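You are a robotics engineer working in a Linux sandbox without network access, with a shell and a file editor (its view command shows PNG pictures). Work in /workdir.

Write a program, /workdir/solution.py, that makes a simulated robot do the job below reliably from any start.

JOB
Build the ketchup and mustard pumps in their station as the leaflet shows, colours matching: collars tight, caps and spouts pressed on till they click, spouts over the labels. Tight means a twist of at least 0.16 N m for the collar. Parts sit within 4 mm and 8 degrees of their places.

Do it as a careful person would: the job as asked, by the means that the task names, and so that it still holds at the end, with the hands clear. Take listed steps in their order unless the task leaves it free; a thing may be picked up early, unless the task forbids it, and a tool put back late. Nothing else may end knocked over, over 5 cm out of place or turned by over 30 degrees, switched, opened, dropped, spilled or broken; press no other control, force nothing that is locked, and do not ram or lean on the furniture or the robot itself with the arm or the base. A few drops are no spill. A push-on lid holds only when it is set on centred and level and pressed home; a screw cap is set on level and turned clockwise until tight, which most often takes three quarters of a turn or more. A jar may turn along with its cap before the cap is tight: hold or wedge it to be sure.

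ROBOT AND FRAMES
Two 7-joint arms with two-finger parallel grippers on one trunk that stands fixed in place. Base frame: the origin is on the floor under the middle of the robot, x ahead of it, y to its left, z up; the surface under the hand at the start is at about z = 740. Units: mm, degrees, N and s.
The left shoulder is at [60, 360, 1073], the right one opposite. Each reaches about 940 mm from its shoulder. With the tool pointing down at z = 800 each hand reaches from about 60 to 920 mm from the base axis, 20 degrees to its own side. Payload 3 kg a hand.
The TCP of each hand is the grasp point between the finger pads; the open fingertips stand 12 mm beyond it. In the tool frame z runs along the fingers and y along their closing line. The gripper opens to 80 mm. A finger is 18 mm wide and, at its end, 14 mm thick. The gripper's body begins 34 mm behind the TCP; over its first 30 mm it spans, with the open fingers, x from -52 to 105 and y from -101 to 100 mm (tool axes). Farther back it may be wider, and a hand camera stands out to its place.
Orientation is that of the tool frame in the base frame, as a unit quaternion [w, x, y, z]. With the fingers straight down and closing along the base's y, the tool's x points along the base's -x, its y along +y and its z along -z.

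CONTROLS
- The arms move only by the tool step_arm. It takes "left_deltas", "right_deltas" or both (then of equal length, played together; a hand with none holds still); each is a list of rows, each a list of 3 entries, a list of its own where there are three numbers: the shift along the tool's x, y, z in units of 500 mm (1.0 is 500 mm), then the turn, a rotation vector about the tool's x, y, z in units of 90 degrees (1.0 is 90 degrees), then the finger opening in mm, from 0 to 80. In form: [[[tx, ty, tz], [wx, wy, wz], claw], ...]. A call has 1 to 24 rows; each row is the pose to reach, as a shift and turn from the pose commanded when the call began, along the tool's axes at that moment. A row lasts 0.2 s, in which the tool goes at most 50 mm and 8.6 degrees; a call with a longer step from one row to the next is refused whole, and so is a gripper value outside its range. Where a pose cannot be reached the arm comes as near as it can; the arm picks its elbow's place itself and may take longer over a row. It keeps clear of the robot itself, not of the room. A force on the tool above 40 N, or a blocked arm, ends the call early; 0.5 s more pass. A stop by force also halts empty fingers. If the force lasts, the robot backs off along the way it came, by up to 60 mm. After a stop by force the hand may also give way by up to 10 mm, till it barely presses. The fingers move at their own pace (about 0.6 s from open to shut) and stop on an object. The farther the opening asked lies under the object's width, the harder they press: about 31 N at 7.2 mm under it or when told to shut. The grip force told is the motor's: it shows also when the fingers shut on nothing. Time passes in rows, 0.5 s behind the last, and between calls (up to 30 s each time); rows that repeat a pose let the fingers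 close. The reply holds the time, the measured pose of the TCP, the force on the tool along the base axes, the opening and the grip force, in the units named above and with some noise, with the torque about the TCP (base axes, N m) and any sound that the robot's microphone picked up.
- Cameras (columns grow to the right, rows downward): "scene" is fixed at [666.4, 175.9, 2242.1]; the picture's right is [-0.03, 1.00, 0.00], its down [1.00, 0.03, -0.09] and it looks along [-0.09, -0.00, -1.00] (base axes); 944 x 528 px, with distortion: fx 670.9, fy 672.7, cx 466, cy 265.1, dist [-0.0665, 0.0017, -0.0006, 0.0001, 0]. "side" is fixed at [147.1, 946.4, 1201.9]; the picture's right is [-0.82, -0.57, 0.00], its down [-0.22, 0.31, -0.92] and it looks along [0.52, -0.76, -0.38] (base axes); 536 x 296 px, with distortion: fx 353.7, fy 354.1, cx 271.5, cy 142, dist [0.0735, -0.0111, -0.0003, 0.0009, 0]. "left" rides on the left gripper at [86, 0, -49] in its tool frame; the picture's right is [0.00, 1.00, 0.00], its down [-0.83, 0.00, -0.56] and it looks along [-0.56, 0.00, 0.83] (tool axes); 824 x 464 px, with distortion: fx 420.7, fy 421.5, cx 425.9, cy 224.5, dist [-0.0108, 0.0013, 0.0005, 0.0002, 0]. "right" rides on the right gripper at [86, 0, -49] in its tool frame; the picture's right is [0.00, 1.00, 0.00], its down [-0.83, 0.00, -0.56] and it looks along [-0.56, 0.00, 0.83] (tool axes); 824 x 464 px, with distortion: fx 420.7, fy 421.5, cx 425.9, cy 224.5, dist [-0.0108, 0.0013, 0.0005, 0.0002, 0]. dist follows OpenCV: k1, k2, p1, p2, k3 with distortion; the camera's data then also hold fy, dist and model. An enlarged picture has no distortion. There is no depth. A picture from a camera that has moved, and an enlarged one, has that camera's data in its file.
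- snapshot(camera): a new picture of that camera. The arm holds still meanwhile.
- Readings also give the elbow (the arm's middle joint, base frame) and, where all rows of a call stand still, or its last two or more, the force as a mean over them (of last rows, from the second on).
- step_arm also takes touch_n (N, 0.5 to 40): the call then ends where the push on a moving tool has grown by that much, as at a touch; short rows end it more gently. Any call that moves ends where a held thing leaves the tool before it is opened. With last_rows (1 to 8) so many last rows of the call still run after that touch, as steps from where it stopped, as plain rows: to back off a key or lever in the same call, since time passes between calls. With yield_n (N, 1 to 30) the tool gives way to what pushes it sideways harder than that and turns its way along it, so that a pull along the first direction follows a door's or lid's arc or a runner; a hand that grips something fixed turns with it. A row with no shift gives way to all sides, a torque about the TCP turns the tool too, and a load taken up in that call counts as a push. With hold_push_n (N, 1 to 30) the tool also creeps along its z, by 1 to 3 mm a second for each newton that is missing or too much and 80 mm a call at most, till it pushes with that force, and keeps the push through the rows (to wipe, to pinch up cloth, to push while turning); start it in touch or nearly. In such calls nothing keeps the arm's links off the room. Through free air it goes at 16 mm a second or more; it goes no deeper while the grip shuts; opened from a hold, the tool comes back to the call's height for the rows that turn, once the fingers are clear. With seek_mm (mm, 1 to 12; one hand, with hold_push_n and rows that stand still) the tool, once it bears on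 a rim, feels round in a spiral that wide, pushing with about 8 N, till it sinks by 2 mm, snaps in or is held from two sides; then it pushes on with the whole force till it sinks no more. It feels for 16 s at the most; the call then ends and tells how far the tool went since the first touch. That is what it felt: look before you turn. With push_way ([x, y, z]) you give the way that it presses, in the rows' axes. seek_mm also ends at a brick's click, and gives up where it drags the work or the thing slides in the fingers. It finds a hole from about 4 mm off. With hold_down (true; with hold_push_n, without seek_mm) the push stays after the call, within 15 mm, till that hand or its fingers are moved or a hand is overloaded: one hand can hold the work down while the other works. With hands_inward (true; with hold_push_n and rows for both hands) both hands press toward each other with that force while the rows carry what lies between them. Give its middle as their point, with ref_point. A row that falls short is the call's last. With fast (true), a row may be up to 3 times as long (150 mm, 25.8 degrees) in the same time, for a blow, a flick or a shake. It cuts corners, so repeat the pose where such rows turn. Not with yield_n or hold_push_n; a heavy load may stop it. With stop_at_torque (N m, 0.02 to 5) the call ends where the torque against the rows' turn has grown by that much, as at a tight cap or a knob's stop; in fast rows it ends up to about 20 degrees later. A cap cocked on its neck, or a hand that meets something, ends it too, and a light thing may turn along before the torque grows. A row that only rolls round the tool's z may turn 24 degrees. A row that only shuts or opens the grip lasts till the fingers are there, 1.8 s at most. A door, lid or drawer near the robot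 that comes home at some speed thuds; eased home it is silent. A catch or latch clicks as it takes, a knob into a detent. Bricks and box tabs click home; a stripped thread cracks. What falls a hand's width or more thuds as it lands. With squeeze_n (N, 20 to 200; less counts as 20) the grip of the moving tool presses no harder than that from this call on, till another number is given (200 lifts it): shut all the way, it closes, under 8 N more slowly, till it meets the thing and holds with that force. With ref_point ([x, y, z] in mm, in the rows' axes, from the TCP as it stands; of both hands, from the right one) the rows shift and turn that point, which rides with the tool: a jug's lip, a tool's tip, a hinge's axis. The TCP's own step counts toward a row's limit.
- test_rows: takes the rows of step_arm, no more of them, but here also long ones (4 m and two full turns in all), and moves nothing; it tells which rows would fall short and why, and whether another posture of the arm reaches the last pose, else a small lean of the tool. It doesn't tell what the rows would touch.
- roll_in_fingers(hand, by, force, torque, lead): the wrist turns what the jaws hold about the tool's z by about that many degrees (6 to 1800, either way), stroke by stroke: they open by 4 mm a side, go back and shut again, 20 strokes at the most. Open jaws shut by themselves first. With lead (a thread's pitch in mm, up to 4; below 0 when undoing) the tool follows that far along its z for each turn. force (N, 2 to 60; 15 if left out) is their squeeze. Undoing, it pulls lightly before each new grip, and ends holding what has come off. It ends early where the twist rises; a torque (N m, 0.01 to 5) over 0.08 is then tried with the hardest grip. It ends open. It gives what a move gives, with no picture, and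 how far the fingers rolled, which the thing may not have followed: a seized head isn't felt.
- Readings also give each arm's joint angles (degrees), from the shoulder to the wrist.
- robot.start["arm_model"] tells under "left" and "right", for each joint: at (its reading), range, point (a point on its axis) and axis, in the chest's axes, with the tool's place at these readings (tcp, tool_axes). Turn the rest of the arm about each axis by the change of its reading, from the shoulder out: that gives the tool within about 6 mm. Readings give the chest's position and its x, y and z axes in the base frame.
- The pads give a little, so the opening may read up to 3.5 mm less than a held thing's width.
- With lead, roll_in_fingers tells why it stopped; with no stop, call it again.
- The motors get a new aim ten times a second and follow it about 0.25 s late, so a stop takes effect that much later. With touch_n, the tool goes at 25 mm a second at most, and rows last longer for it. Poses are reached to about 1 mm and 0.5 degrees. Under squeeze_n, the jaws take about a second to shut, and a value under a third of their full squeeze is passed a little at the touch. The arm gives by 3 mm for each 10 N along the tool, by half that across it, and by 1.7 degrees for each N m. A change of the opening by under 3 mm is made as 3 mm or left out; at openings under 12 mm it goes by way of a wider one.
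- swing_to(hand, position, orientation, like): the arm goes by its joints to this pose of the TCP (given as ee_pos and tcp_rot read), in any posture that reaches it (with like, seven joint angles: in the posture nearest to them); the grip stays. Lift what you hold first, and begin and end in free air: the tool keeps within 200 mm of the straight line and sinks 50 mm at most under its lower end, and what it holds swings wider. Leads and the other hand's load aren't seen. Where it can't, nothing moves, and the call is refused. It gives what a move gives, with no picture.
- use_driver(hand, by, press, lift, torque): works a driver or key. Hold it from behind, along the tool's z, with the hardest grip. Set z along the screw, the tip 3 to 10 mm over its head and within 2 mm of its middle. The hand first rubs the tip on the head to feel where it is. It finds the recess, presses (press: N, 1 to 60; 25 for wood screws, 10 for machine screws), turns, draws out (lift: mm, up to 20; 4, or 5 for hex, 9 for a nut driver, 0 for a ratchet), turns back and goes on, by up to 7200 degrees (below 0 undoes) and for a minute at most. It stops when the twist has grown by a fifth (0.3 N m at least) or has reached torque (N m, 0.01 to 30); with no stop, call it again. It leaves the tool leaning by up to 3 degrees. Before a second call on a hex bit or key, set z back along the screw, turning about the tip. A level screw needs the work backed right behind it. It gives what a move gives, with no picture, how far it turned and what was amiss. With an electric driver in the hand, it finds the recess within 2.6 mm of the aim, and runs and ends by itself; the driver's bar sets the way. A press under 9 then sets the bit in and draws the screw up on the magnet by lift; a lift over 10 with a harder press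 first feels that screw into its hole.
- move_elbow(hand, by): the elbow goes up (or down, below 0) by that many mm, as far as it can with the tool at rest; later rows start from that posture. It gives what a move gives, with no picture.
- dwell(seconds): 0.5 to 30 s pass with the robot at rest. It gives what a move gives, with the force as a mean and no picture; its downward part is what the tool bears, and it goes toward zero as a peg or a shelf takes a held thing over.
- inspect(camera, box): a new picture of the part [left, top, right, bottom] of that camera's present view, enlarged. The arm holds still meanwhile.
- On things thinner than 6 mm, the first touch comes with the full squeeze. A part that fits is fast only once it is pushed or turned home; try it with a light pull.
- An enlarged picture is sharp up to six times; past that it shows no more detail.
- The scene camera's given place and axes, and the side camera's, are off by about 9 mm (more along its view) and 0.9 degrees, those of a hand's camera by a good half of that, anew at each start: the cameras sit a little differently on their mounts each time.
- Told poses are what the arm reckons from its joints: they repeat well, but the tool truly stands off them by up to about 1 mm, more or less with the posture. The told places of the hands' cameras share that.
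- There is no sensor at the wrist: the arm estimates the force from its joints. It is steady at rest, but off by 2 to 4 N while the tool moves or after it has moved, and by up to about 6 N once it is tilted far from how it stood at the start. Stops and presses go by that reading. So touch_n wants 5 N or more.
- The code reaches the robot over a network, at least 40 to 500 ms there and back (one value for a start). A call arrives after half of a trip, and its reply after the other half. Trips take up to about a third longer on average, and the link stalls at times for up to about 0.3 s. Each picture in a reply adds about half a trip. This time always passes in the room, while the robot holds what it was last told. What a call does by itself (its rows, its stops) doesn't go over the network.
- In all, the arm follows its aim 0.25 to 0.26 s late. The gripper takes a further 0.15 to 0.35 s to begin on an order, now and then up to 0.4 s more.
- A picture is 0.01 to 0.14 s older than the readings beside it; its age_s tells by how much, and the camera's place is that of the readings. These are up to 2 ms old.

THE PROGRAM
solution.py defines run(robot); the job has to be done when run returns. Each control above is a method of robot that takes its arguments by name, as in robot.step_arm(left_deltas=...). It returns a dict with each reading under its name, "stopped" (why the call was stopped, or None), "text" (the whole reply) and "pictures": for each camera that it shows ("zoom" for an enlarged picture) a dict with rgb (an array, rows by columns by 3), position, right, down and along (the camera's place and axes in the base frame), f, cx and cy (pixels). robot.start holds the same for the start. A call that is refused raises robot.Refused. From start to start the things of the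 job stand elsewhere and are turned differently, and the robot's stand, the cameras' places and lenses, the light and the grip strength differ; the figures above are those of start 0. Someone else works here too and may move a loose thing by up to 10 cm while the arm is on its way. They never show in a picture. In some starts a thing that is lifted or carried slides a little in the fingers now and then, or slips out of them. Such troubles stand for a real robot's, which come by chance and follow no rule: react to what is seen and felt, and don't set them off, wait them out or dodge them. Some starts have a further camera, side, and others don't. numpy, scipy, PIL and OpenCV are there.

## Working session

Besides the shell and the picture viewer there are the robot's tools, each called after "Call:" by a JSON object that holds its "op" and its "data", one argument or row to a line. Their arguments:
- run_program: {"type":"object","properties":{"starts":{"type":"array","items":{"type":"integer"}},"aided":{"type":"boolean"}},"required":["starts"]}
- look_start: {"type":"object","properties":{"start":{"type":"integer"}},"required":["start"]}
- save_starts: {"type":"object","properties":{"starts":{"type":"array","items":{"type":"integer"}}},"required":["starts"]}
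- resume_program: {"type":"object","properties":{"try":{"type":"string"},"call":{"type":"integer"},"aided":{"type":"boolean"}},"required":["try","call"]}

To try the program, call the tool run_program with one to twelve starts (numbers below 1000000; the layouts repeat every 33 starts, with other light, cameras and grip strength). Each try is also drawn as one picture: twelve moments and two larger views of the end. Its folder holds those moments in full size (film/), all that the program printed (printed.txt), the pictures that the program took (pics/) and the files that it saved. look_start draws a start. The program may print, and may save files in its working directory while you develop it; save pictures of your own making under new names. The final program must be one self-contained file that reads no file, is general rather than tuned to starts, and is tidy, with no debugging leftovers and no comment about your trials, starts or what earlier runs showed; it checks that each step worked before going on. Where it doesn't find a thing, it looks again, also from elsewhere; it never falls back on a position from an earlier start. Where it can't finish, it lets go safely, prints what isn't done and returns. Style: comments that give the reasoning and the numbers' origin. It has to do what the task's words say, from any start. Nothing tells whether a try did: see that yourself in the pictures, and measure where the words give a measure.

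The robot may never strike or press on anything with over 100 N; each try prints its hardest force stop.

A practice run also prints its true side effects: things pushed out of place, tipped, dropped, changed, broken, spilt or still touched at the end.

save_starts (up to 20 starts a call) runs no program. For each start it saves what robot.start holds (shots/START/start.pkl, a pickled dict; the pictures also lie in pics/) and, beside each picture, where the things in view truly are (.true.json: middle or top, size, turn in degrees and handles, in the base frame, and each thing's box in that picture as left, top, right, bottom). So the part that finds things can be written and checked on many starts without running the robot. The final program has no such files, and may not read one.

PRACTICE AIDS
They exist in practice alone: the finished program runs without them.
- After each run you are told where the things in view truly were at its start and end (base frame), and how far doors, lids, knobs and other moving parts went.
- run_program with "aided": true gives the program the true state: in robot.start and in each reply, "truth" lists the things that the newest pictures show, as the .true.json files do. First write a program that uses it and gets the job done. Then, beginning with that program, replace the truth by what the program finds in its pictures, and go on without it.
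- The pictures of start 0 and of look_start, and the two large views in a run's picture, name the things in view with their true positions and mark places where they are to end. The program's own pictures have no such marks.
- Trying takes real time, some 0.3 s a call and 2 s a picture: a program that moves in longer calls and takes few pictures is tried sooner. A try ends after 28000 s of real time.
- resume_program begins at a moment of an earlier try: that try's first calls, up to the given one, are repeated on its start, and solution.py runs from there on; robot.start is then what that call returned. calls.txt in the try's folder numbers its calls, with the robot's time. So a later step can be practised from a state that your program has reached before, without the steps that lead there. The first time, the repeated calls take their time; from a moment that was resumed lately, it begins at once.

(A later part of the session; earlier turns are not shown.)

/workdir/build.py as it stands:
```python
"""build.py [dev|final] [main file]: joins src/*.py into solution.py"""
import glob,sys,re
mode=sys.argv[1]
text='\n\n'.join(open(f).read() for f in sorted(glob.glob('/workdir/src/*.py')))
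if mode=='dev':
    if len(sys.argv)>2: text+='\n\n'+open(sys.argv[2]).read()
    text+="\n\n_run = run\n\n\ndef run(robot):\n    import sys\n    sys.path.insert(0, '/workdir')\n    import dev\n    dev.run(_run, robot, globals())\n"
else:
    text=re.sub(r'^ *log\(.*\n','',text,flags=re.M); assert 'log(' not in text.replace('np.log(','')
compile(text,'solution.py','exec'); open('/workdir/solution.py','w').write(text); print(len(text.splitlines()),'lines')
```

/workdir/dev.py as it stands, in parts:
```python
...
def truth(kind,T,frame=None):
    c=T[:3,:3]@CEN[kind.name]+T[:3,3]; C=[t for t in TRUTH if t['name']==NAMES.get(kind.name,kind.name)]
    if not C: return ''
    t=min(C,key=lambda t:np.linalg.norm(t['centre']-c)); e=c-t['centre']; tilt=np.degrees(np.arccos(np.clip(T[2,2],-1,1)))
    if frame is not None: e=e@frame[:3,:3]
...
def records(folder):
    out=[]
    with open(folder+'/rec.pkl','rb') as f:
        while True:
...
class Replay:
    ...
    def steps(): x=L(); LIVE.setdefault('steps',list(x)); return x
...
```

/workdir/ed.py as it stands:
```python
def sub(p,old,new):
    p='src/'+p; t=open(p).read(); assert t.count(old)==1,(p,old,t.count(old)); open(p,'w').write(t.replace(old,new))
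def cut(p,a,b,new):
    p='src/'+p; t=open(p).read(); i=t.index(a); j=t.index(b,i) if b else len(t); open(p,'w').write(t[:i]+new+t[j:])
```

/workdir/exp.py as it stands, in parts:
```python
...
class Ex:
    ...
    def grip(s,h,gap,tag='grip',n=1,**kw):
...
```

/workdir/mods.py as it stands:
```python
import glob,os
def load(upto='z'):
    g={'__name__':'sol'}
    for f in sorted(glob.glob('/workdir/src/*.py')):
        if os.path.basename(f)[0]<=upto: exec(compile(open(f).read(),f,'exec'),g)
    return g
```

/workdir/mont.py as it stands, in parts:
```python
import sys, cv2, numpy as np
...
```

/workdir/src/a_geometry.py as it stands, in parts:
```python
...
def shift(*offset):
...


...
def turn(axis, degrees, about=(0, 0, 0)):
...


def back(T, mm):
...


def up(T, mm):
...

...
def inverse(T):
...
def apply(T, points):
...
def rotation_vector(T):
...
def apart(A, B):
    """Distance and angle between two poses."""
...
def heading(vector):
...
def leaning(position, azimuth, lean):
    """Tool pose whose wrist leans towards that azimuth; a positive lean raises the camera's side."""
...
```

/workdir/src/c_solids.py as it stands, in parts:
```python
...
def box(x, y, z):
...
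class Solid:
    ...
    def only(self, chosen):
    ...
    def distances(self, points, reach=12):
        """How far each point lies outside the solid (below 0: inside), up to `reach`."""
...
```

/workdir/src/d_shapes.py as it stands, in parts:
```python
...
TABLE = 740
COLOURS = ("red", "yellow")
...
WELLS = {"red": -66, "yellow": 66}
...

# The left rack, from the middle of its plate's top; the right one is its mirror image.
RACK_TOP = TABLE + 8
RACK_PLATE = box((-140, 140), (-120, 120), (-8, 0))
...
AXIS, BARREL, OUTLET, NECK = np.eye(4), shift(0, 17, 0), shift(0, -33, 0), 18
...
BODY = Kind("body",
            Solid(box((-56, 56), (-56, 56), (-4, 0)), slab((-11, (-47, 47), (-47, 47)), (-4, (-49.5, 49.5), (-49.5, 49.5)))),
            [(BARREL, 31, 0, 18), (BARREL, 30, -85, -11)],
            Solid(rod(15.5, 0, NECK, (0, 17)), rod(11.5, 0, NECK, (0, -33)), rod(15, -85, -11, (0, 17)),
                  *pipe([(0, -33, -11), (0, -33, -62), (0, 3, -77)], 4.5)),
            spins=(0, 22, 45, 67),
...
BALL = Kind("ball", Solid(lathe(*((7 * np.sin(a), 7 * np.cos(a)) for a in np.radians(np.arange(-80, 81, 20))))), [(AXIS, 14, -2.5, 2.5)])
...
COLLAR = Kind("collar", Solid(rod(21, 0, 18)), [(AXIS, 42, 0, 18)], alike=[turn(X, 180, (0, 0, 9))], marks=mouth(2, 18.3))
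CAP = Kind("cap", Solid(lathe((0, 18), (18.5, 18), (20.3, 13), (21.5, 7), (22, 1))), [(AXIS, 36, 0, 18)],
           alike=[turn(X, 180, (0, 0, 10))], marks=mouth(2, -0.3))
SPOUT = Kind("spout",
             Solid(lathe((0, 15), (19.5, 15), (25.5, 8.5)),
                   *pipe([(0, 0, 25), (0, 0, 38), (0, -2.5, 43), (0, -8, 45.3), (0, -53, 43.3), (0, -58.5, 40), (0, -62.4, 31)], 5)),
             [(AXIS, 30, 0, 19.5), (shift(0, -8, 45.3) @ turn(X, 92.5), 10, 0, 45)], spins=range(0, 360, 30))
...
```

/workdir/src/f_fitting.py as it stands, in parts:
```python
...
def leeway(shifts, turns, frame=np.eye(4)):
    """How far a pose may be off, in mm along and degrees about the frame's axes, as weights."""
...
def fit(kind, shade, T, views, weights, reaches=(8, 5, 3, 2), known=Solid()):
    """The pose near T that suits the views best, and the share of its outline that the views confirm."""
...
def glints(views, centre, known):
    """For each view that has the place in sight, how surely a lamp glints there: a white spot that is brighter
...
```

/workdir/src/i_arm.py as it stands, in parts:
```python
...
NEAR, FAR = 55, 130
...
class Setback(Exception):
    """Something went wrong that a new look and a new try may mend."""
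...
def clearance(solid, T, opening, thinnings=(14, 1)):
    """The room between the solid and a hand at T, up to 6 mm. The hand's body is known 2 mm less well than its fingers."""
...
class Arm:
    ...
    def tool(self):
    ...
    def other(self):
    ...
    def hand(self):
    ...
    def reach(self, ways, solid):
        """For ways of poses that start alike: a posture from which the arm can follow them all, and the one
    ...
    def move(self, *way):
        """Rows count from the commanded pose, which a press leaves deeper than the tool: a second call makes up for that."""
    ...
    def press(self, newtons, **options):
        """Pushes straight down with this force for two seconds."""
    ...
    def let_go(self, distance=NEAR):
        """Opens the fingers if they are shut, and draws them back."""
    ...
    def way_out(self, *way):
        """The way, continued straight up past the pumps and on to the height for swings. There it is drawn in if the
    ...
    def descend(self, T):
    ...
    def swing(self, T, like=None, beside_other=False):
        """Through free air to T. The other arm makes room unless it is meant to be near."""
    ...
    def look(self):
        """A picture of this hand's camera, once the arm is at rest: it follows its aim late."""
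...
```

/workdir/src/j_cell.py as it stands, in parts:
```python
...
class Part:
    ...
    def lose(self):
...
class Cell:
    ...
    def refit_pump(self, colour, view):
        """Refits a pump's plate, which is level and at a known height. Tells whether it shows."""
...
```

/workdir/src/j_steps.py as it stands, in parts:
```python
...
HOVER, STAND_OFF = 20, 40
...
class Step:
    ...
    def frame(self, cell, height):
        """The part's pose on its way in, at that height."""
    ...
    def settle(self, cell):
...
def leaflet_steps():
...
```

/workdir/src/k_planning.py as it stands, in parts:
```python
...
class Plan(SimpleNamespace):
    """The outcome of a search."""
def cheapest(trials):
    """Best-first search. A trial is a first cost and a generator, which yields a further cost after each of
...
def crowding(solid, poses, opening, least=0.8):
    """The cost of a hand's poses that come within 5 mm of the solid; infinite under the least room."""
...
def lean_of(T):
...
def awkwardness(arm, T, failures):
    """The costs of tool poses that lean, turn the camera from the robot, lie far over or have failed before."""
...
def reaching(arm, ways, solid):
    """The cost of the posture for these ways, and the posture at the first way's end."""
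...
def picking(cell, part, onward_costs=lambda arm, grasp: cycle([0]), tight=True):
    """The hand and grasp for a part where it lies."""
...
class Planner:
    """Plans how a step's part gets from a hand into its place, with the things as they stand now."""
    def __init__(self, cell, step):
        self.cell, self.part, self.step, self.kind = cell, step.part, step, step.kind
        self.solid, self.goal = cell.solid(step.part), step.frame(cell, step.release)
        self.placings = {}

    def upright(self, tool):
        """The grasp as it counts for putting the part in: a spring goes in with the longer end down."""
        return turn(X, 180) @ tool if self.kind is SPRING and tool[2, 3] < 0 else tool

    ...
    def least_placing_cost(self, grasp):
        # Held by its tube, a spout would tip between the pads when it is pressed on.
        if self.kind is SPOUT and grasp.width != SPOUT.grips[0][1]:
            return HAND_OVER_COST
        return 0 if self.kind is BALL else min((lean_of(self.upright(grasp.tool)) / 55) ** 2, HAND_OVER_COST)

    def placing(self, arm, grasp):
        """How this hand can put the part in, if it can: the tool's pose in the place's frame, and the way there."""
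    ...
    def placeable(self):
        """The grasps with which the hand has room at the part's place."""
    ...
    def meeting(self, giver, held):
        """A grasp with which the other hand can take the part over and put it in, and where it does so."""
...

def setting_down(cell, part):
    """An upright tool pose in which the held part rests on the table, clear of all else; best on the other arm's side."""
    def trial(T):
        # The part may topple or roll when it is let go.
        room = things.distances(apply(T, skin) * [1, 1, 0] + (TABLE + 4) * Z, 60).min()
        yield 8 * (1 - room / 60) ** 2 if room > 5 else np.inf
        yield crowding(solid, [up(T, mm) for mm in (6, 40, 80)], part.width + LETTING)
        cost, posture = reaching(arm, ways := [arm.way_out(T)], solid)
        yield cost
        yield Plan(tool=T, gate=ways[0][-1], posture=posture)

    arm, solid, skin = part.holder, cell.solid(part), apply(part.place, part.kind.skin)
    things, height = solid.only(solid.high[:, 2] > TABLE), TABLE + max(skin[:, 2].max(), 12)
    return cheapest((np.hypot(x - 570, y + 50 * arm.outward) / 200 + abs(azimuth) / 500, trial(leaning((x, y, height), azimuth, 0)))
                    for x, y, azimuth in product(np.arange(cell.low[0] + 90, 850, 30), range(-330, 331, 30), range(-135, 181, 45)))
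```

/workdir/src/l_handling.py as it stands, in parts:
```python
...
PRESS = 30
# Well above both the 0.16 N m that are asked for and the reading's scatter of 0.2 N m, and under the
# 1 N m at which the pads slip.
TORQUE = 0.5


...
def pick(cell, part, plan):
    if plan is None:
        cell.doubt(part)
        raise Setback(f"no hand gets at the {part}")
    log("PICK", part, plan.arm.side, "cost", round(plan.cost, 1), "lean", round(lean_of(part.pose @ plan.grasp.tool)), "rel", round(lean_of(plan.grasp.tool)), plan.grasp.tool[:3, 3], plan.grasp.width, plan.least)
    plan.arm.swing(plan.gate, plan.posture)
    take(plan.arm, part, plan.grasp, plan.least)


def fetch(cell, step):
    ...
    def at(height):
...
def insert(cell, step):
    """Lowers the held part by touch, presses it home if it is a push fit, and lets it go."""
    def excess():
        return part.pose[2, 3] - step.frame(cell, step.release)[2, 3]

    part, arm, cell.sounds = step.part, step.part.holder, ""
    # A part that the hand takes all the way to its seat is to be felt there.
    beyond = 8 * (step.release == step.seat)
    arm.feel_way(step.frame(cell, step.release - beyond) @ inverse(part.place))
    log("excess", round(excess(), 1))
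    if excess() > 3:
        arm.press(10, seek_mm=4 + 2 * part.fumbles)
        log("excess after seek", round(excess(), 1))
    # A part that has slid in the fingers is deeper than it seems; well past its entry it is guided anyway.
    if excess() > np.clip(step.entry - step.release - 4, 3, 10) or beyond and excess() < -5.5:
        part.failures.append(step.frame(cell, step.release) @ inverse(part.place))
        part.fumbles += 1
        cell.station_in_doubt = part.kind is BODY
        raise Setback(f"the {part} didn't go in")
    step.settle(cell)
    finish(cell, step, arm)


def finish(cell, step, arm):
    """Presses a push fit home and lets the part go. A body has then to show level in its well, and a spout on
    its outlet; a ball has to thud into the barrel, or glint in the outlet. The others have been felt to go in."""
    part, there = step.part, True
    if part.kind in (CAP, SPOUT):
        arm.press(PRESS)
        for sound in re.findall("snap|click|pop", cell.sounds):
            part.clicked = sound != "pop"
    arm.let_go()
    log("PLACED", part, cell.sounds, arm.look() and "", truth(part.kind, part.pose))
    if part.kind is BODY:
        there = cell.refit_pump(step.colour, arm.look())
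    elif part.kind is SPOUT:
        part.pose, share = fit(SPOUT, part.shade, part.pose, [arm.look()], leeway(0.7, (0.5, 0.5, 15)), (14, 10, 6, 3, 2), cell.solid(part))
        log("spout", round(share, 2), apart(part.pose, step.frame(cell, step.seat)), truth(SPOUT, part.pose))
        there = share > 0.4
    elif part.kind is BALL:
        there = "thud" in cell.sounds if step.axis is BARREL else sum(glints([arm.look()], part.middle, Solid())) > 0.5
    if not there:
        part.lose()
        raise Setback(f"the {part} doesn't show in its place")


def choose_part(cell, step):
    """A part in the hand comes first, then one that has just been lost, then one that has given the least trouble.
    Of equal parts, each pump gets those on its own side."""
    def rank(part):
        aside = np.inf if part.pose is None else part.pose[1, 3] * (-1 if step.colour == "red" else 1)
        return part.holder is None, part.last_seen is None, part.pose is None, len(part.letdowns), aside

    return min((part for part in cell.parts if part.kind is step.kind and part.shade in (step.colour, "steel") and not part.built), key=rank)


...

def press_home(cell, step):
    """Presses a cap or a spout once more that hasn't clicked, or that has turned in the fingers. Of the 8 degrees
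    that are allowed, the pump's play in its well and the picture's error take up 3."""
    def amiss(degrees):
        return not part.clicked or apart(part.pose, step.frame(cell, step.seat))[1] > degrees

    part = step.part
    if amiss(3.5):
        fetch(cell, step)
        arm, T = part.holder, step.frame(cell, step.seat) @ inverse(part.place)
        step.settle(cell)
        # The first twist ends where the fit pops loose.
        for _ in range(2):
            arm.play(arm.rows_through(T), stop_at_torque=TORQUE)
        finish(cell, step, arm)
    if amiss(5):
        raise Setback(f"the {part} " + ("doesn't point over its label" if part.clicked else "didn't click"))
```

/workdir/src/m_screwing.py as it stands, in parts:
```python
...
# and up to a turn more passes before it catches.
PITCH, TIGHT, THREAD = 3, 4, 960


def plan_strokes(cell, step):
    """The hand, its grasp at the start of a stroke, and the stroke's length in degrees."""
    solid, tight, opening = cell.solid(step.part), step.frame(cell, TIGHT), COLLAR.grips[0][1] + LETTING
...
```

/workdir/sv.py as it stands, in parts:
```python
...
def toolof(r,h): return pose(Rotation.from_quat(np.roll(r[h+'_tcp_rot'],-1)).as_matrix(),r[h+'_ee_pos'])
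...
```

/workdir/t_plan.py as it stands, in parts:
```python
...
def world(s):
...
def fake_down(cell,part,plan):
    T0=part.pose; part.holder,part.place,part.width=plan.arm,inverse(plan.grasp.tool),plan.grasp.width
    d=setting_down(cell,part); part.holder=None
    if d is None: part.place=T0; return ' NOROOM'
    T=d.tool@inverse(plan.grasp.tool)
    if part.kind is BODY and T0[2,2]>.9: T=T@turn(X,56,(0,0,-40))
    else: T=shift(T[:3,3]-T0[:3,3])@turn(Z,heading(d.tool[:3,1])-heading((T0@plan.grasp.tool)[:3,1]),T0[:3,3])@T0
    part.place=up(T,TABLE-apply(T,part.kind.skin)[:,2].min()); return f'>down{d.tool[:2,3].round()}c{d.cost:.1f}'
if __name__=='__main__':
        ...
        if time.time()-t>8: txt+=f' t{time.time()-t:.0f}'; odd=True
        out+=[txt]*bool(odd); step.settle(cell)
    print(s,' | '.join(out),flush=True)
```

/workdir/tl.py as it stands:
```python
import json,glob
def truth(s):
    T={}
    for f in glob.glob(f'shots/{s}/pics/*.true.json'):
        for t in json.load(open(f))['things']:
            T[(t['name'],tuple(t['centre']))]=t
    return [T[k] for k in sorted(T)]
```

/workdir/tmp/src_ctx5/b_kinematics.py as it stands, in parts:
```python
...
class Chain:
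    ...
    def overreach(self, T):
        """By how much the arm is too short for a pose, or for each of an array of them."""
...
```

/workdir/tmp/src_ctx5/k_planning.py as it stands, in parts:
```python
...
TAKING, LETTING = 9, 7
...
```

View /workdir/tmp/m.png

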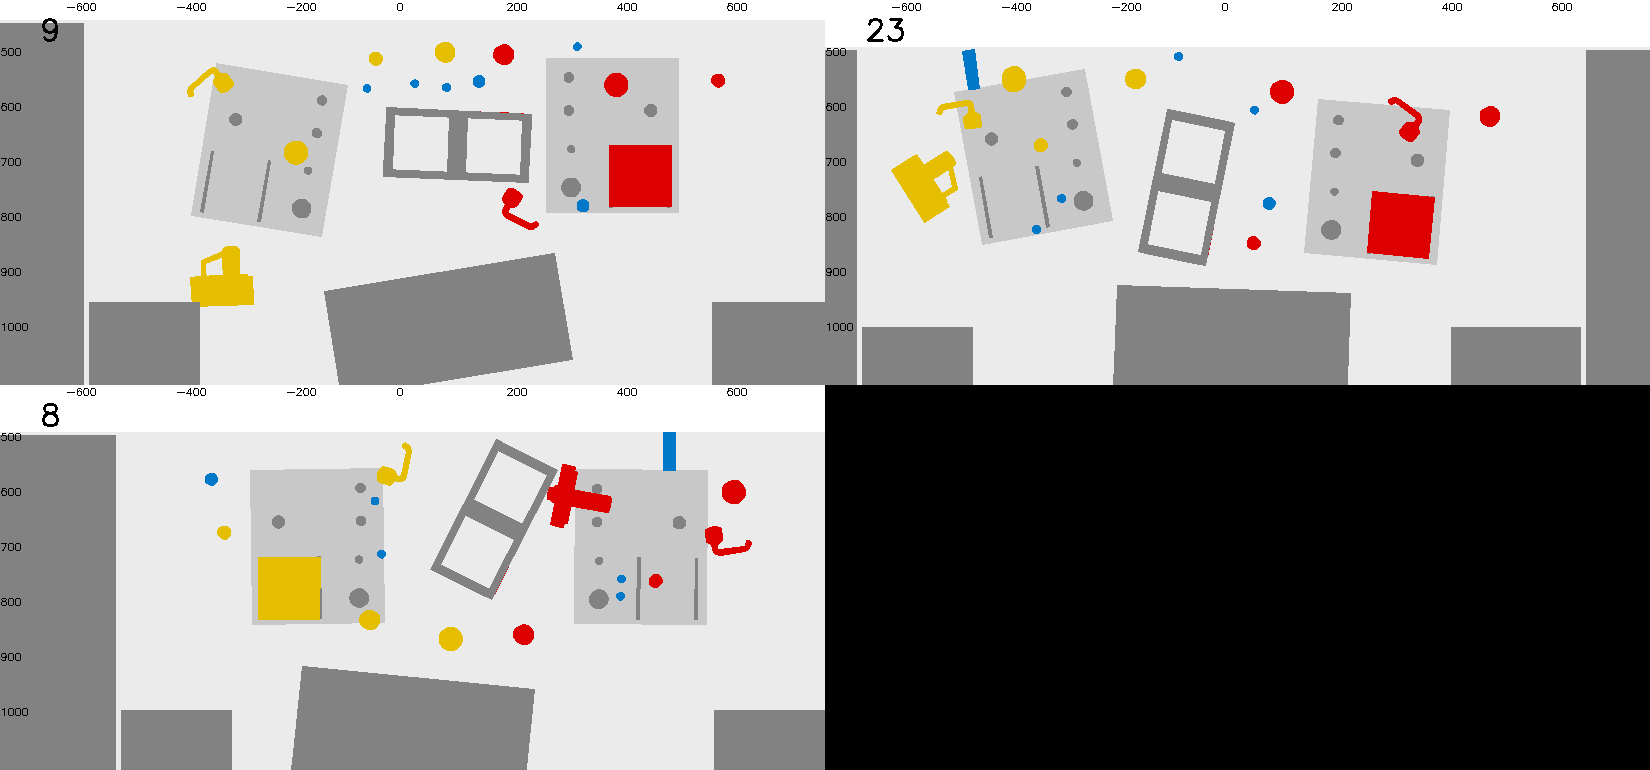

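```bash
cd /workdir; cut -c1-230 runs/029_start10/log.txt | head -52
```

```text
refused swing_to it found no way there; nothing moved
refused swing_to it found no way there; nothing moved
[3 402s] left swing_to [ 527.8  136.2 1092.9] F [ 2.7 -1.5 -0.2] M [-22.  -3. -24.] gap 29.1 
refused swing_to it found no way there; nothing moved
refused swing_to it found no way there; nothing moved
refused swing_to it found no way there; nothing moved
refused swing_to it found no way there; nothing moved
refused swing_to it found no way there; nothing moved
[9 405s] left swing_to [ 586.3  151.8 1039.5] F [ 1.8 -1.6 -2.1] M [-11.  19. -15.] gap 29.1 
[10 410s] left swing_to [ 577.9   96.7 1039.9] F [ 0.7  0.5 -2. ] M [ -6.  15. -21.] gap 29.1 
[11 411s] left step_arm [577.4  97.  942.8] F [-0.3 -1.   1.6] M [ 8.  3. -5.] gap 29.1 
[12 412s] left dwell [577.7  96.7 942.3] F [ 0.9 -1.8  0.8] M [ 3. 10. -2.] gap 29.1 
[13 412s] pump yellow [577.5  63.6 839.6] 0.82 moved [-0.5  0.3 -0.2] 0.4 ERR [-0.5 -0.4  0.1] tilt 0/0 yaw -179/-179.0
[13 412s] carried yellow spout ERR [ 15.6 132.1 -73.5] tilt 0/0 yaw -179/-179.0
[14 413s] left step_arm [577.1  96.5 892.2] F [ 1.  -0.4 -0.3] M [19.  5. -5.] gap 29.1 
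[15 415s] left step_arm [577.2  96.8 880.9] F [ 1.  -1.8  0.1] M [ 18.   9. -10.] gap 28.8 stopped in row 1 (left hand): the force on the tool changed by as much as was asked; the commanded pose now lies on the row's line, as far 
[16 416s] left step_arm [577.2  96.3 877.9] F [ 1.5 -1.5  0. ] M [24. 15. -5.] gap 28.8 stopped in row 1 (left hand): the force on the tool changed by as much as was asked; the commanded pose now lies on the row's line, as far alo
[16 416s] excess 10.5
[17 427s] left step_arm [576.3  98.8 869.2] F [0.2 0.  0.9] M [-6. 13.  0.] gap 28.8 stopped in row 10 (left hand): it sank and bears again, or is held from two sides; the commanded pose is now the measured one the left tool went 
[17 427s] excess after seek 1.8
[18 430s] left step_arm [576.7  98.2 864.3] F [-5.9  1.9 29.4] M [ 16.  14. -10.] gap 29.1  heard: snap
[19 431s] left step_arm [577.5  97.6 864.5] F [ 1.1 -0.1  1.4] M [ -1.   6. -11.] gap 38.1 
[20 432s] left step_arm [575.4  98.9 907.4] F [ 0.4  0.4 -0.9] M [-15.  17. -28.] gap 38.1 
[21 433s] left step_arm [576.   99.3 919.8] F [-0.2 -0.6 -1.2] M [  4.   7. -10.] gap 38.1 
[22 434s] left dwell [576.7  99.3 919.5] F [ 0.2 -0.3 -0.7] M [  3.  11. -10.] gap 38.1 
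[23 434s] PLACED yellow spout heard: snap  ERR [-133.6   -4.9   -1.4] tilt 0/0 yaw -179/-179.0
[24 436s] left dwell [576.7  99.3 919.5] F [ 0.2 -0.4 -0.7] M [  3.   9. -13.] gap 38.1 
[25 436s] spout 0.83 (np.float64(0.8184627219686239), np.float64(5.446158302074793)) ERR [-131.5   -4.5   -0.7] tilt 0/0 yaw 176/-179.0
[25 436s] PICK yellow spout left cost 1.1 lean 0 rel 0 [ 0.  0. 21.] 30 0.8
[26 439s] left step_arm [ 576.8   98.5 1040.5] F [ 0.5 -0.1  1.2] M [ 1.  7. -4.] gap 38.1 
[27 440s] left swing_to [ 576.6   97.7 1040.4] F [ 2.2  0.  -0.6] M [-3. 26.  0.] gap 38.1 
[28 442s] left step_arm [576.9  97.3 919.9] F [ 1.6 -0.1  1.7] M [ 1. 20.  5.] gap 38.1 
[29 443s] left dwell [576.6  97.3 919.2] F [ 1.1 -0.2  1.4] M [ 5. 16.  1.] gap 38.1 
[30 443s] pump yellow [577.6  62.7 839.4] 0.78 moved [ 0.2 -0.9 -0.2] 0.1 ERR [-0.4 -0.3 -0.1] tilt 0/0 yaw -179/-179.0
[31 446s] left step_arm [577.9  96.3 864.9] F [1.  0.5 1. ] M [-8. 15. -9.] gap 38.1 
[32 447s] left step_arm [577.4  96.3 864.8] F [0.7 0.8 0.1] M [-10.  29. -14.] gap 28.5 
[33 448s] left step_arm [577.2  97.2 864.8] F [ 1.6 -0.9  0.5] M [ 6. 25. -8.] gap 28.5 stopped in row 1 (left hand): the torque grew by the amount asked; the commanded pose is now the measured one
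[34 449s] left step_arm [577.1  97.  864.8] F [ 1.3  0.5 -0.8] M [ -5.  15. -15.] gap 28.5 stopped in row 1 (left hand): the torque grew by the amount asked; the commanded pose is now the measured one
[35 452s] left step_arm [577.3  96.9 864.7] F [-8.2  3.9 28.4] M [ -3.  32. -22.] gap 28.5 
[36 454s] left step_arm [577.2  96.9 864.7] F [1.  0.1 0. ] M [ 11.  16. -17.] gap 36.6 
[37 454s] left step_arm [576.8  97.3 907. ] F [ 1.1 -2.2 -0.3] M [ 27.   0. -14.] gap 36.6 
[38 455s] left step_arm [577.3  96.1 920.3] F [ 1.7 -0.6 -0.8] M [  8.   4. -31.] gap 36.6 
[39 456s] left dwell [577.4  96.4 919.9] F [2.1 0.  0.1] M [  9.  16. -20.] gap 36.6 
[40 456s] PLACED yellow spout heard: snap  ERR [-133.6   -5.8   -1.5] tilt 0/0 yaw -179/-179.0
[41 458s] left dwell [577.4  96.4 919.9] F [ 2.1 -0.1  0. ] M [  9.  16. -21.] gap 36.6 
[42 458s] spout 0.8 (np.float64(1.0025421834898303), np.float64(3.635397973478334)) ERR [-132.6   -5.6   -0.7] tilt 0/0 yaw 178/-179.0
[42 458s] real 126 s, cpu 3 s, rss 156 MB
```

```bash
cd /workdir && python - <<'E'
from sv import *
for f,h,ks in ('runs/029_start10','left',range(31,37)),('runs/028_start6','left',range(9,14)):
    R=dev.records(f)
    for k in ks:
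        n,kw,r=R[k]; print(k,round(heading(toolof(r,h)[:3,0]),1),r[h+'_ft_torque'],np.array(kw[h+'_deltas'][-1][1])*90,len(kw[h+'_deltas']),r['time'], [t['yaw'] for t in r.get('truth',[]) if t['name'] in('spout','pump body')])
E
```

```text
31 -79.1 [-0.08, 0.15, -0.09] [-0.1  0.2  0.2] 2 446.0 [-179.0, -179.0, -179.0]
32 -79.5 [-0.1, 0.29, -0.14] [0. 0. 0.] 1 447.2 [-179.0, -179.0, -179.0]
33 -77.1 [0.06, 0.25, -0.08] [-0.2 -0.3 -5.6] 1 448.2 [-179.0, -179.0, -179.0]
34 -75.0 [-0.05, 0.15, -0.15] [ 0.1  0.1 -3.2] 1 449.3 [-179.0, -178.0, -179.0]
35 -75.0 [-0.03, 0.32, -0.22] [0. 0. 0.] 10 451.9 [-179.0, -178.0, -179.0]
36 -75.0 [0.11, 0.16, -0.17] [0. 0. 0.] 1 453.5 [-179.0, -178.0, -179.0]
9 4.2 [-0.05, -0.02, -0.04] [ 0.2 -0.3  0. ] 2 385.5 [-91.0, -91.0, -100.0]
10 4.2 [-0.08, -0.04, 0.01] [0. 0. 0.] 1 386.7 [-91.0, -91.0, -99.0]
11 6.8 [0.11, -0.01, 0.02] [-0.1 -0.  -9.3] 2 387.7 [-90.0, -91.0, -99.0]
12 6.7 [0.14, 0.08, -0.02] [0. 0. 0.] 10 390.3 [-90.0, -91.0, -99.0]
13 6.5 [0.07, -0.06, 0.05] [0. 0. 0.] 1 392.3 [-90.0, -91.0, -99.0]
```

```bash
cd /workdir && python - <<'E'
from ed import *
cut('k_planning.py','def setting_down(',None,'''def setting_down(cell, part):
    """An upright tool pose in which the held part rests on the table or a rack's plate, clear of all else and of the
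    pumps to come; best where the other hand can take it in the same way."""
    def trial(T):
        below = apply(T, skin) * [1, 1, 0]
        floor = RACK_TOP if solid.distances(below + (TABLE + 4) * Z).max() < 0 else TABLE
        # The part may topple or roll when it is let go.
        T, room = up(T, floor), things[floor].distances(below + (floor + 2) * Z, 60).min()
        yield 8 * (1 - room / 60) ** 2 if room > 5 else np.inf
        yield crowding(solid, [up(T, mm) for mm in (6, 40, 80)], part.width + LETTING) + awkwardness(arm, T, part.failures)
        cost, posture = reaching(arm, ways := [arm.way_out(T)], solid)
        yield cost
        yield min(3, *(reaching(arm.other, [arm.other.way_out(T @ turn(Z, half))], solid)[0] for half in (0, 180)))
        yield Plan(tool=T, gate=ways[0][-1], posture=posture)

    arm, skin = part.holder, apply(part.place, part.kind.skin)
    solid = cell.solid(part) + PUMPS.at(cell.station)
    things = {floor: solid.only(solid.high[:, 2] > floor + 1) for floor in (TABLE, RACK_TOP)}
    return cheapest((np.hypot(x - 570, y + 50 * arm.outward) / 250 + abs(azimuth) / 500, trial(leaning((x, y, max(skin[:, 2].max(), 12)), azimuth, 0)))
                    for x, y, azimuth in product(np.arange(cell.low[0] + 80, 850, 30), np.arange(cell.low[1] + 90, cell.high[1] - 90, 30), range(-135, 181, 45)))
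''')
sub('d_shapes.py','''
# The left rack,''','''# The room that the finished pumps take up.
PUMPS = Solid(box((-122, 122), (-56, 56), (0, 85)))

# The left rack,''')
sub('l_handling.py','''    arm.swing(plan.gate, plan.posture)
    arm.descend(up(plan.tool, 25))''','''    # Should the part have to be laid down again, it will be elsewhere.
    part.failures.append(plan.tool)
    arm.swing(plan.gate, plan.posture)
    arm.descend(up(plan.tool, 25))''')
cut('l_handling.py','''    step.settle(cell)
    finish(cell, step, arm)''','def choose_part','''    step.settle(cell)
    # A spout can't be swivelled once it has clicked: it is let go and looked at first.
    finish(cell, step, arm, press=part.kind is CAP)


def finish(cell, step, arm, press):
    """Lets the part go. A body has then to show level in its well, and a spout on its outlet; a ball has to
    thud into the barrel, or glint in the outlet. The others have been felt to go in."""
    part, there = step.part, True
    if press:
        arm.press(PRESS)
    for sound in re.findall("snap|click|pop", cell.sounds):
        part.clicked = sound != "pop"
    arm.let_go()
    log("PLACED", part, cell.sounds, arm.look() and "", truth(part.kind, part.pose))
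    if part.kind is BODY:
        there = cell.refit_pump(step.colour, arm.look())
    elif part.kind is SPOUT:
        # Till it is pressed on, it sags under its tube's weight.
        weights = leeway(1, (1 if press else 6, 0.7, 15), part.pose)
        part.pose, share = fit(SPOUT, part.shade, part.pose, [arm.look()], weights, (14, 10, 6, 3, 2), cell.solid(part))
        log("spout", round(share, 2), np.degrees(rotation_vector(inverse(step.frame(cell, step.seat)) @ part.pose)), truth(SPOUT, part.pose))
        there = share > 0.4
    elif part.kind is BALL:
        there = "thud" in cell.sounds if step.axis is BARREL else sum(glints([arm.look()], part.middle, Solid())) > 0.5
    if not there:
        part.lose()
        raise Setback(f"the {part} doesn't show in its place")


''')
cut('l_handling.py','def press_home(',None,'''def press_home(cell, step):
    """Takes hold of a spout that rests on its outlet, or a cap that hasn't clicked, sets it straight and presses it.
    Of the 8 degrees that are allowed, the pump's play in its well and the picture's error take up 2.5."""
    def amiss():
        return not part.clicked or apart(part.pose, step.frame(cell, step.seat))[1] > 5.5

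    part = step.part
    if amiss():
        fetch(cell, step)
        arm, T = part.holder, aligned_in_place(cell, step)
        step.settle(cell)
        arm.move(T)
        finish(cell, step, arm, press=True)
    if amiss():
        raise Setback(f"the {part} " + ("doesn't point over its label" if part.clicked else "didn't click"))
'''.replace('aligned_in_place(cell, step)','step.frame(cell, step.seat + 1) @ inverse(part.place)'))
sub('l_handling.py','''# Well above both the 0.16 N m that are asked for and the reading's scatter of 0.2 N m, and under the
# 1 N m at which the pads slip.
TORQUE = 0.5
''','')
sub('m_screwing.py','''PITCH, TIGHT, THREAD = 3, 4, 960
''','''PITCH, TIGHT, THREAD = 3, 4, 960
# Well above both the 0.16 N m that are asked for and the reading's scatter of 0.2 N m, and under the
# 1 N m at which the pads slip.
TORQUE = 0.5
''')
t=open('t_plan.py').read()
t=t.replace("if d is None: part.place=T0; return ' NOROOM'","if d is None: part.place=T0; return ' NOROOM'\n    part.failures.append(d.tool)")
t=t.replace("part.place=up(T,TABLE-apply(T,part.kind.skin)[:,2].min())","floor=RACK_TOP if cell.room.distances(d.tool[None,:3,3]*[1,1,0]+744*Z)[0]<0 else TABLE\n    part.place=up(T,floor-apply(T,part.kind.skin)[:,2].min())")
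open('t_plan.py','w').write(t)
E
(python t_plan.py 23 0 3 2 > tmp/o1 2>&1 & python t_plan.py 9 8 14 6 > tmp/o2 2>&1; wait); cat tmp/o1 tmp/o2
```

```text
23 hem [] t2 | bod r3>60 c2.9 | spo l7>down[572.  98.]c0.6 l7>down[572.  98.]c1.1 l37>down[572.  98.]c1.4 STUCK t55
0 hem [] t2 | bod l30>30 c1.9 t9 | cap r15>down[ 554. -144.]c0.9 l0>0 c0.5 | spo l6>down[554. 186.]c1.0 r24>H>0 c6.9 t44
3 hem [] t2 | spo l33>down[ 602. -196.]c4.6 r15>H>15 c6.5 t10
2 hem [] t1 | bod r16>down[572. -16.]c1.2 l26>0 c0.8 t15 | bal l12>0 c2.5 | spr l46>45 c2.5 | bal r36>down[572.  14.]c0.3 l0>0 c0.9 | spo l9>down[572. -16.]c0.3 r15>H>0 c6.8 t14
9 hem ['red spout'] t3 | CLEAR red spout before red pump's body l!>down[ 552. -228.]c2.4 | bod r26>H>0 c6.6 t8
8 hem ['steel ball', 'yellow collar'] t1 | CLEAR yellow collar before red pump's body l>down[ 602. -140.]c1.3 | bod l30>75 c4.4 | CLEAR steel ball before yellow pump's body l!>down[ 572. -230.]c1.5 | spo l8>down[ 632. -140.]c1.6 r8>H>0 c6.4 t14
14 hem ['steel spring', 'red cap'] t2 | CLEAR steel spring before red pump's body l>down[572. -16.]c1.2 | CLEAR red cap before red pump's body l>down[ 602. -196.]c1.9 | spo l6>down[572.  14.]c0.5 r6>H>0 c6.3 t20 | spo r27>H>0 c7.5
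6 hem ['steel ball'] t1 | CLEAR steel ball before red pump's body l!>down[ 584. -146.]c1.3
```

```bash
cd /workdir && cat > tmp/dbg.py <<'E'
import sys; sys.path.insert(0,'.')
from t_plan import *
s,n=map(int,sys.argv[1].split(':')); cell=world(s); steps=leaflet_steps()
for st_ in steps[:n]: st_.part=choose_part(cell,st_); st_.settle(cell)
step=steps[n]; part=step.part=choose_part(cell,step); P=Planner(cell,step)
print('station',cell.station[:3,3],heading(cell.station[:3,0]),'goal',P.goal[:3,3])
for a in cell.arms:
    ok=[(round(lean_of(g.tool)),g.tool[:3,3].round()) for g in P.placeable[::7] if P.placing(a,g)]
    print(a.side,len(ok),'of',len(P.placeable[::7]),ok[:8])
plan=picking(cell,part,P.onward_costs); print(plan.arm.side,plan.cost,fake_down(cell,part,plan),part.pose)
for a in cell.arms:
    cell2=SimpleNamespace(arms=[a],solid=cell.solid); p=picking(cell2,part,tight=False); print(a.side,p and (p.cost,lean_of(p.grasp.tool),p.grasp.tool[:3,3],p.grasp.width, P.meeting(a,p.grasp) is not None))
    p=picking(cell2,part,P.onward_costs,tight=False); print(a.side,p and (p.cost,lean_of(p.grasp.tool),p.grasp.tool[:3,3],p.grasp.width))
E
python tmp/dbg.py 23:14
```

```text
station [740.9 -62.8 835. ] 168.63682661319737 goal [812.1 -43.5 843.5]
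left 0 of 3 []
right 0 of 3 []
left 12.088704289407016 >down[572.  98.]c0.6 [[ -0.4   0.   -0.9 581.4]
 [ -0.    1.    0.   98. ]
 [  0.9   0.   -0.4 761.8]
 [  0.    0.    0.    1. ]]
left (np.float64(0.1764811872537416), np.float64(105.00000000000001), array([0. , 0. , 9.8]), 30, False)
left (np.float64(12.176481187253742), np.float64(105.00000000000001), array([0. , 0. , 9.8]), 30)
right (np.float64(0.5465673452700796), np.float64(105.00000000000001), array([0. , 0. , 9.8]), 30, False)
right (np.float64(12.54656734527008), np.float64(105.00000000000001), array([0. , 0. , 9.8]), 30)
```

```bash
cd /workdir && cat > tmp/dbg2.py <<'E'
import sys; sys.path.insert(0,'.')
from t_plan import *
s,n=map(int,sys.argv[1].split(':')); cell=world(s); steps=leaflet_steps()
for st_ in steps[:n]: st_.part=choose_part(cell,st_); st_.settle(cell)
step=steps[n]; part=step.part=choose_part(cell,step); P=Planner(cell,step)
print('station',cell.station[:3,3],heading(cell.station[:3,0]),'goal',P.goal[:3,3])
for g in P.placeable:
    T=P.goal@g.tool; op=g.width+LETTING; fall=step.entry+HOVER-step.release
    print(round(lean_of(g.tool)),g.tool[:3,3],round(heading(g.tool[:3,0])),'c%.1f'%g.cost,np.array([clearance(P.solid,x,op) for x in [T,*(up(T,mm) for mm in np.arange(15,fall+30,20)),*(back(T,mm) for mm in(15,40,80))]]),
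      [(round(a.chain.overreach(T)),bool(a.reach([a.way_out(T,up(T,fall),back(up(T,fall),STAND_OFF)),a.way_out(T,back(T,NEAR))],P.solid))) for a in cell.arms])
E
python tmp/dbg2.py 23:14; python tmp/dbg2.py 6:14
```

```text
station [740.9 -62.8 835. ] 168.63682661319737 goal [812.1 -43.5 843.5]
0 [ 0.  0. 21.] 60 c0.5 [0.9 3.2 6.  6.  3.2 6.  6. ] [(49, False), (12, False)]
0 [ 0.  0. 21.] 75 c0.5 [5.3 6.  6.  6.  6.  6.  6. ] [(49, False), (12, False)]
0 [ 0.  0. 21.] 90 c0.5 [3.5 6.  6.  6.  6.  6.  6. ] [(49, False), (12, False)]
0 [ 0.  0. 21.] 105 c0.5 [5.2 6.  6.  6.  6.  6.  6. ] [(49, False), (12, False)]
0 [ 0.   0.  24.5] 60 c0.9 [2.1 4.4 6.  6.  4.4 6.  6. ] [(49, False), (12, False)]
0 [ 0.   0.  24.5] 75 c0.9 [5.3 6.  6.  6.  6.  6.  6. ] [(49, False), (12, False)]
0 [ 0.   0.  24.5] 90 c0.9 [5.2 6.  6.  6.  6.  6.  6. ] [(49, False), (12, False)]
0 [ 0.   0.  24.5] 105 c0.9 [5.2 6.  6.  6.  6.  6.  6. ] [(49, False), (12, False)]
0 [ 0.   0.  24.5] 120 c0.9 [1.9 4.3 6.  6.  4.3 6.  6. ] [(49, False), (12, False)]
0 [ 1.4  5.3 24.5] 75 c1.2 [1.5 3.9 6.  6.  3.9 6.  6. ] [(49, False), (8, False)]
0 [ 0.   5.5 24.5] 90 c1.2 [2.8 4.6 6.  6.  4.6 6.  6. ] [(51, False), (9, False)]
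0 [-1.4  5.3 24.5] 105 c1.2 [1.1 3.5 6.  6.  3.5 6.  6. ] [(52, False), (10, False)]
0 [-2.8 -4.8 24.5] 60 c1.2 [6. 6. 6. 6. 6. 6. 6.] [(50, False), (17, False)]
0 [-1.4 -5.3 24.5] 75 c1.2 [3.8 6.  6.  6.  6.  6.  6. ] [(49, False), (16, False)]
0 [-0.  -5.5 24.5] 90 c1.2 [2.6 6.  6.  6.  6.  6.  6. ] [(47, False), (15, False)]
0 [ 1.4 -5.3 24.5] 105 c1.2 [3.9 6.  6.  6.  6.  6.  6. ] [(46, False), (14, False)]
0 [ 2.8 -4.8 24.5] 120 c1.2 [6. 6. 6. 6. 6. 6. 6.] [(45, False), (12, False)]
15 [ 1.7  2.9 25.7] 60 c1.2 [6. 6. 6. 6. 6. 6. 6.] [(62, False), (60, False)]
15 [-1.7  2.9 25.7] 120 c1.2 [6. 6. 6. 6. 6. 6. 6.] [(15, False), (17, False)]
station [668.4 136.4 835. ] -91.12528141586405 goal [636.7 203.  843.5]
0 [ 0.  0. 21.] 60 c0.5 [0.9 3.2 6.  6.  3.2 6.  6. ] [(-207, True), (2, False)]
0 [ 0.  0. 21.] 75 c0.5 [5.3 6.  6.  6.  6.  6.  6. ] [(-207, True), (2, False)]
0 [ 0.  0. 21.] 90 c0.5 [3.5 6.  6.  6.  6.  6.  6. ] [(-207, True), (2, False)]
0 [ 0.  0. 21.] 105 c0.5 [5.2 6.  6.  6.  6.  6.  6. ] [(-207, True), (2, False)]
0 [ 0.   0.  24.5] 60 c0.9 [2.1 4.4 6.  6.  4.4 6.  6. ] [(-207, True), (2, False)]
0 [ 0.   0.  24.5] 75 c0.9 [5.3 6.  6.  6.  6.  6.  6. ] [(-207, True), (2, False)]
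0 [ 0.   0.  24.5] 90 c0.9 [5.2 6.  6.  6.  6.  6.  6. ] [(-207, True), (2, False)]
0 [ 0.   0.  24.5] 105 c0.9 [5.2 6.  6.  6.  6.  6.  6. ] [(-207, True), (2, False)]
0 [ 0.   0.  24.5] 120 c0.9 [1.9 4.3 6.  6.  4.3 6.  6. ] [(-207, True), (2, False)]
0 [ 1.4  5.3 24.5] 75 c1.2 [1.5 3.9 6.  6.  3.9 6.  6. ] [(-201, True), (4, False)]
0 [ 0.   5.5 24.5] 90 c1.2 [2.8 4.6 6.  6.  4.6 6.  6. ] [(-202, True), (6, False)]
0 [-1.4  5.3 24.5] 105 c1.2 [1.1 3.5 6.  6.  3.5 6.  6. ] [(-202, True), (6, False)]
0 [-2.8 -4.8 24.5] 60 c1.2 [6. 6. 6. 6. 6. 6. 6.] [(-212, True), (0, False)]
0 [-1.4 -5.3 24.5] 75 c1.2 [3.8 6.  6.  6.  6.  6.  6. ] [(-212, True), (-1, False)]
0 [-0.  -5.5 24.5] 90 c1.2 [2.6 6.  6.  6.  6.  6.  6. ] [(-212, True), (-2, False)]
0 [ 1.4 -5.3 24.5] 105 c1.2 [3.9 6.  6.  6.  6.  6.  6. ] [(-212, True), (-3, False)]
0 [ 2.8 -4.8 24.5] 120 c1.2 [6. 6. 6. 6. 6. 6. 6.] [(-211, True), (-4, False)]
15 [ 1.7  2.9 25.7] 60 c1.2 [6. 6. 6. 6. 6. 6. 6.] [(-252, True), (-9, True)]
15 [-1.7  2.9 25.7] 120 c1.2 [6. 6. 6. 6. 6. 6. 6.] [(-240, True), (-43, True)]
```

```bash
cd /workdir && cat tl.py; cat > tmp/a.py <<'E'
import sys; sys.path.insert(0,'.')
from t_plan import *
cell=Cell(SimpleNamespace(start=st))
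for s in range(33):
    t=[t for t in tl.truth(s) if t['name']=='sauce station'][0]; S=shift(t['centre'][0],t['centre'][1],835)@turn(Z,t['yaw']); out=[]
    for c in COLOURS:
        G0=S@shift(WELLS[c],-33,8.5); o=[]
        for a in cell.arms:
            T=G0@leaning((0,0,24.5),-90,0); ok=a.reach([a.way_out(T,up(T,35),back(up(T,35),40))],cell.room)
            o.append(f'{a.chain.overreach(T):4.0f}{"*" if ok else " "}')
        out.append(' '.join(o))
    print(s,S[:2,3].round(),t['yaw'],' | '.join(out), 'PROBLEM'*any('*' not in o for o in out))
E
python tmp/a.py
```

```text
import json,glob
def truth(s):
    T={}
    for f in glob.glob(f'shots/{s}/pics/*.true.json'):
        for t in json.load(open(f))['things']:
            T[(t['name'],tuple(t['centre']))]=t
    return [T[k] for k in sorted(T)]
0 [737. 134.] 97.0  -31*   34  |  -86*   96  
1 [697.  55.] 96.0  -35*  -41* | -101*   17  
2 [742. 133.] 151.0  -15*   96  | -143*   42  
3 [656. 104.] -89.0 -211*  -32* | -155* -114* 
4 [626.  -5.] -88.0 -195* -128* | -117* -196* 
5 [626.  -9.] 176.0  -85*  -65* | -203* -169* 
6 [668. 136.] -91.0 -207*    1  | -162*  -87* 
7 [701.  20.] -93.0 -135*  -46* |  -77* -122* 
8 [645. 178.] 153.0 -121*   46  | -250*    2  
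9 [664. 112.] -93.0 -202*  -16* | -157* -105* 
10 [644.  65.] -179.0 -105*   -9* | -224* -114* 
11 [653.  59.] -13.0 -194* -146* |  -67*  -55* 
12 [703. -10.] -86.0 -126*  -71* |  -50* -128* 
13 [728. 102.] -82.0 -148*   11  |  -81*  -50* 
14 [705. 176.] 173.0  -73*  104  | -204*   16  
15 [690.  61.] -91.0 -163*  -33* | -106* -110* 
16 [643.  -3.] -80.0 -186* -123* |  -95* -174* 
17 [658. 159.] -79.0 -234*   -5  | -166*  -73* 
18 [704. 168.] 18.0 -165*  -45* |  -59*   80  
19 [715. -66.] -90.0  -86*  -86* |  -12* -142* 
20 [703.  22.] -92.0 -135*  -45* |  -75* -119* 
21 [681. -80.] 3.0  -72* -196* |   29   -71* 
22 [712.  14.] -90.0 -125*  -45* |  -61* -113* 
23 [742. -64.] 169.0   50    12  |  -75*  -94* PROBLEM
24 [704. 162.] -88.0 -181*   41  | -136*  -41* 
25 [670.  50.] -90.0 -178*  -56* | -116* -132* 
26 [679. -61.] -89.0 -120* -115* |  -41* -173* 
27 [656. 161.] -89.0 -227*    8  | -181*  -80* 
28 [702. 123.] -85.0 -177*    9  | -118*  -63* 
29 [ 720. -100.] -90.0  -64*  -98* |   14  -148* 
30 [667. 175.] -90.0 -218*   27  | -178*  -63* 
31 [650. 111.] -99.0 -209*  -20* | -176* -120* 
32 [698. 115.] 50.0 -108*  -64* |  -67*   63  
```

```bash
cd /workdir && python - <<'E'
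from ed import *
cut('k_planning.py','        self.placings = {}\n','    def upright','''        self.placings, self.widths = {}, [grip[1] for grip in self.kind.grips]
        # Held by its tube, a spout tips easily between the pads: that is for an outlet too far off for an upright hand.
        if self.kind is SPOUT:
            socket, tube = self.widths
            self.widths = [socket]
            if not any(self.placing(arm, grasp) for grasp in self.placeable for arm in cell.arms):
                self.placings, self.widths = {}, [tube]
                del self.placeable

''')
sub('k_planning.py','''        # Held by its tube, a spout would tip between the pads when it is pressed on.
        if self.kind is SPOUT and grasp.width != SPOUT.grips[0][1]:
''','''        if grasp.width not in self.widths:
''')
t=open('t_plan.py').read()
t=t.replace("out+=[txt]*bool(odd); step.settle(cell)","""step.settle(cell); t=time.time()
        if step.kind is COLLAR:
            p=plan_strokes(cell,step); txt+=' screw NONE' if p is None else f' screw {p.arm.side[0]}{p.length}'; odd|=p is None or p.length<100
        if step.kind is SPOUT:
            p=picking(cell,part,Planner(cell,step).onward_costs); txt+=' press NONE' if p is None else f' press {p.arm.side[0]}{lean_of(p.grasp.tool):.0f} {p.grasp.tool[:3,3]}'; odd|=p is None or p.grasp.width<30
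        if time.time()-t>8: txt+=f' t{time.time()-t:.0f}'; odd=True
        out+=[txt]*bool(odd)""")
open('t_plan.py','w').write(t)
E
(python t_plan.py 23 0  > tmp/o1 2>&1 & python t_plan.py 2 14  > tmp/o2 2>&1; wait); cat tmp/o1 tmp/o2
```

```text
23 hem [] t2 | bod r3>60 c2.9 | col r0>0 c1.3 screw r40 t8 | col r8>15 c1.0 screw r60 | spo l7>H>34 c6.1 t26 press r15 [ -0.  -26.5  44.5]
0 hem [] t2 | col l0>0 c0.9 screw l80 | col l0>0 c1.3 screw l60 | cap r15>down[ 554. -144.]c0.9 l0>0 c0.5 | spo l6>down[554. 186.]c1.0 r24>H>0 c6.9 t36 press l0 [ 0.  0. 21.]
2 hem [] t2 | bod r16>down[572. -16.]c1.2 l26>0 c0.8 t21 | bal l12>0 c2.5 | spr l46>45 c2.5 | col l0>0 c0.9 screw r60 t9 | col l0>0 c1.4 screw l60 | bal r36>down[572.  14.]c0.3 l0>0 c0.9 | spo l9>down[572. -16.]c0.3 r15>H>0 c6.8 t20 press l0 [ 0.  0. 21.]
14 hem ['steel spring', 'red cap'] t3 | CLEAR steel spring before red pump's body l>down[572. -16.]c1.2 | CLEAR red cap before red pump's body l>down[ 602. -196.]c1.9 | col l15>15 c1.4 screw l80 t11 | col l0>0 c1.1 screw l60 t8 | spo l6>down[572.  14.]c0.5 r6>H>0 c6.3 t24 press l0 [ 0.  0. 21.] | spo r27>H>0 c7.5 press l0 [ 0.  0. 21.]
```

```bash
cd /workdir && python build.py dev && cp -r src tmp/src_r30
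```

```text
2121 lines
```

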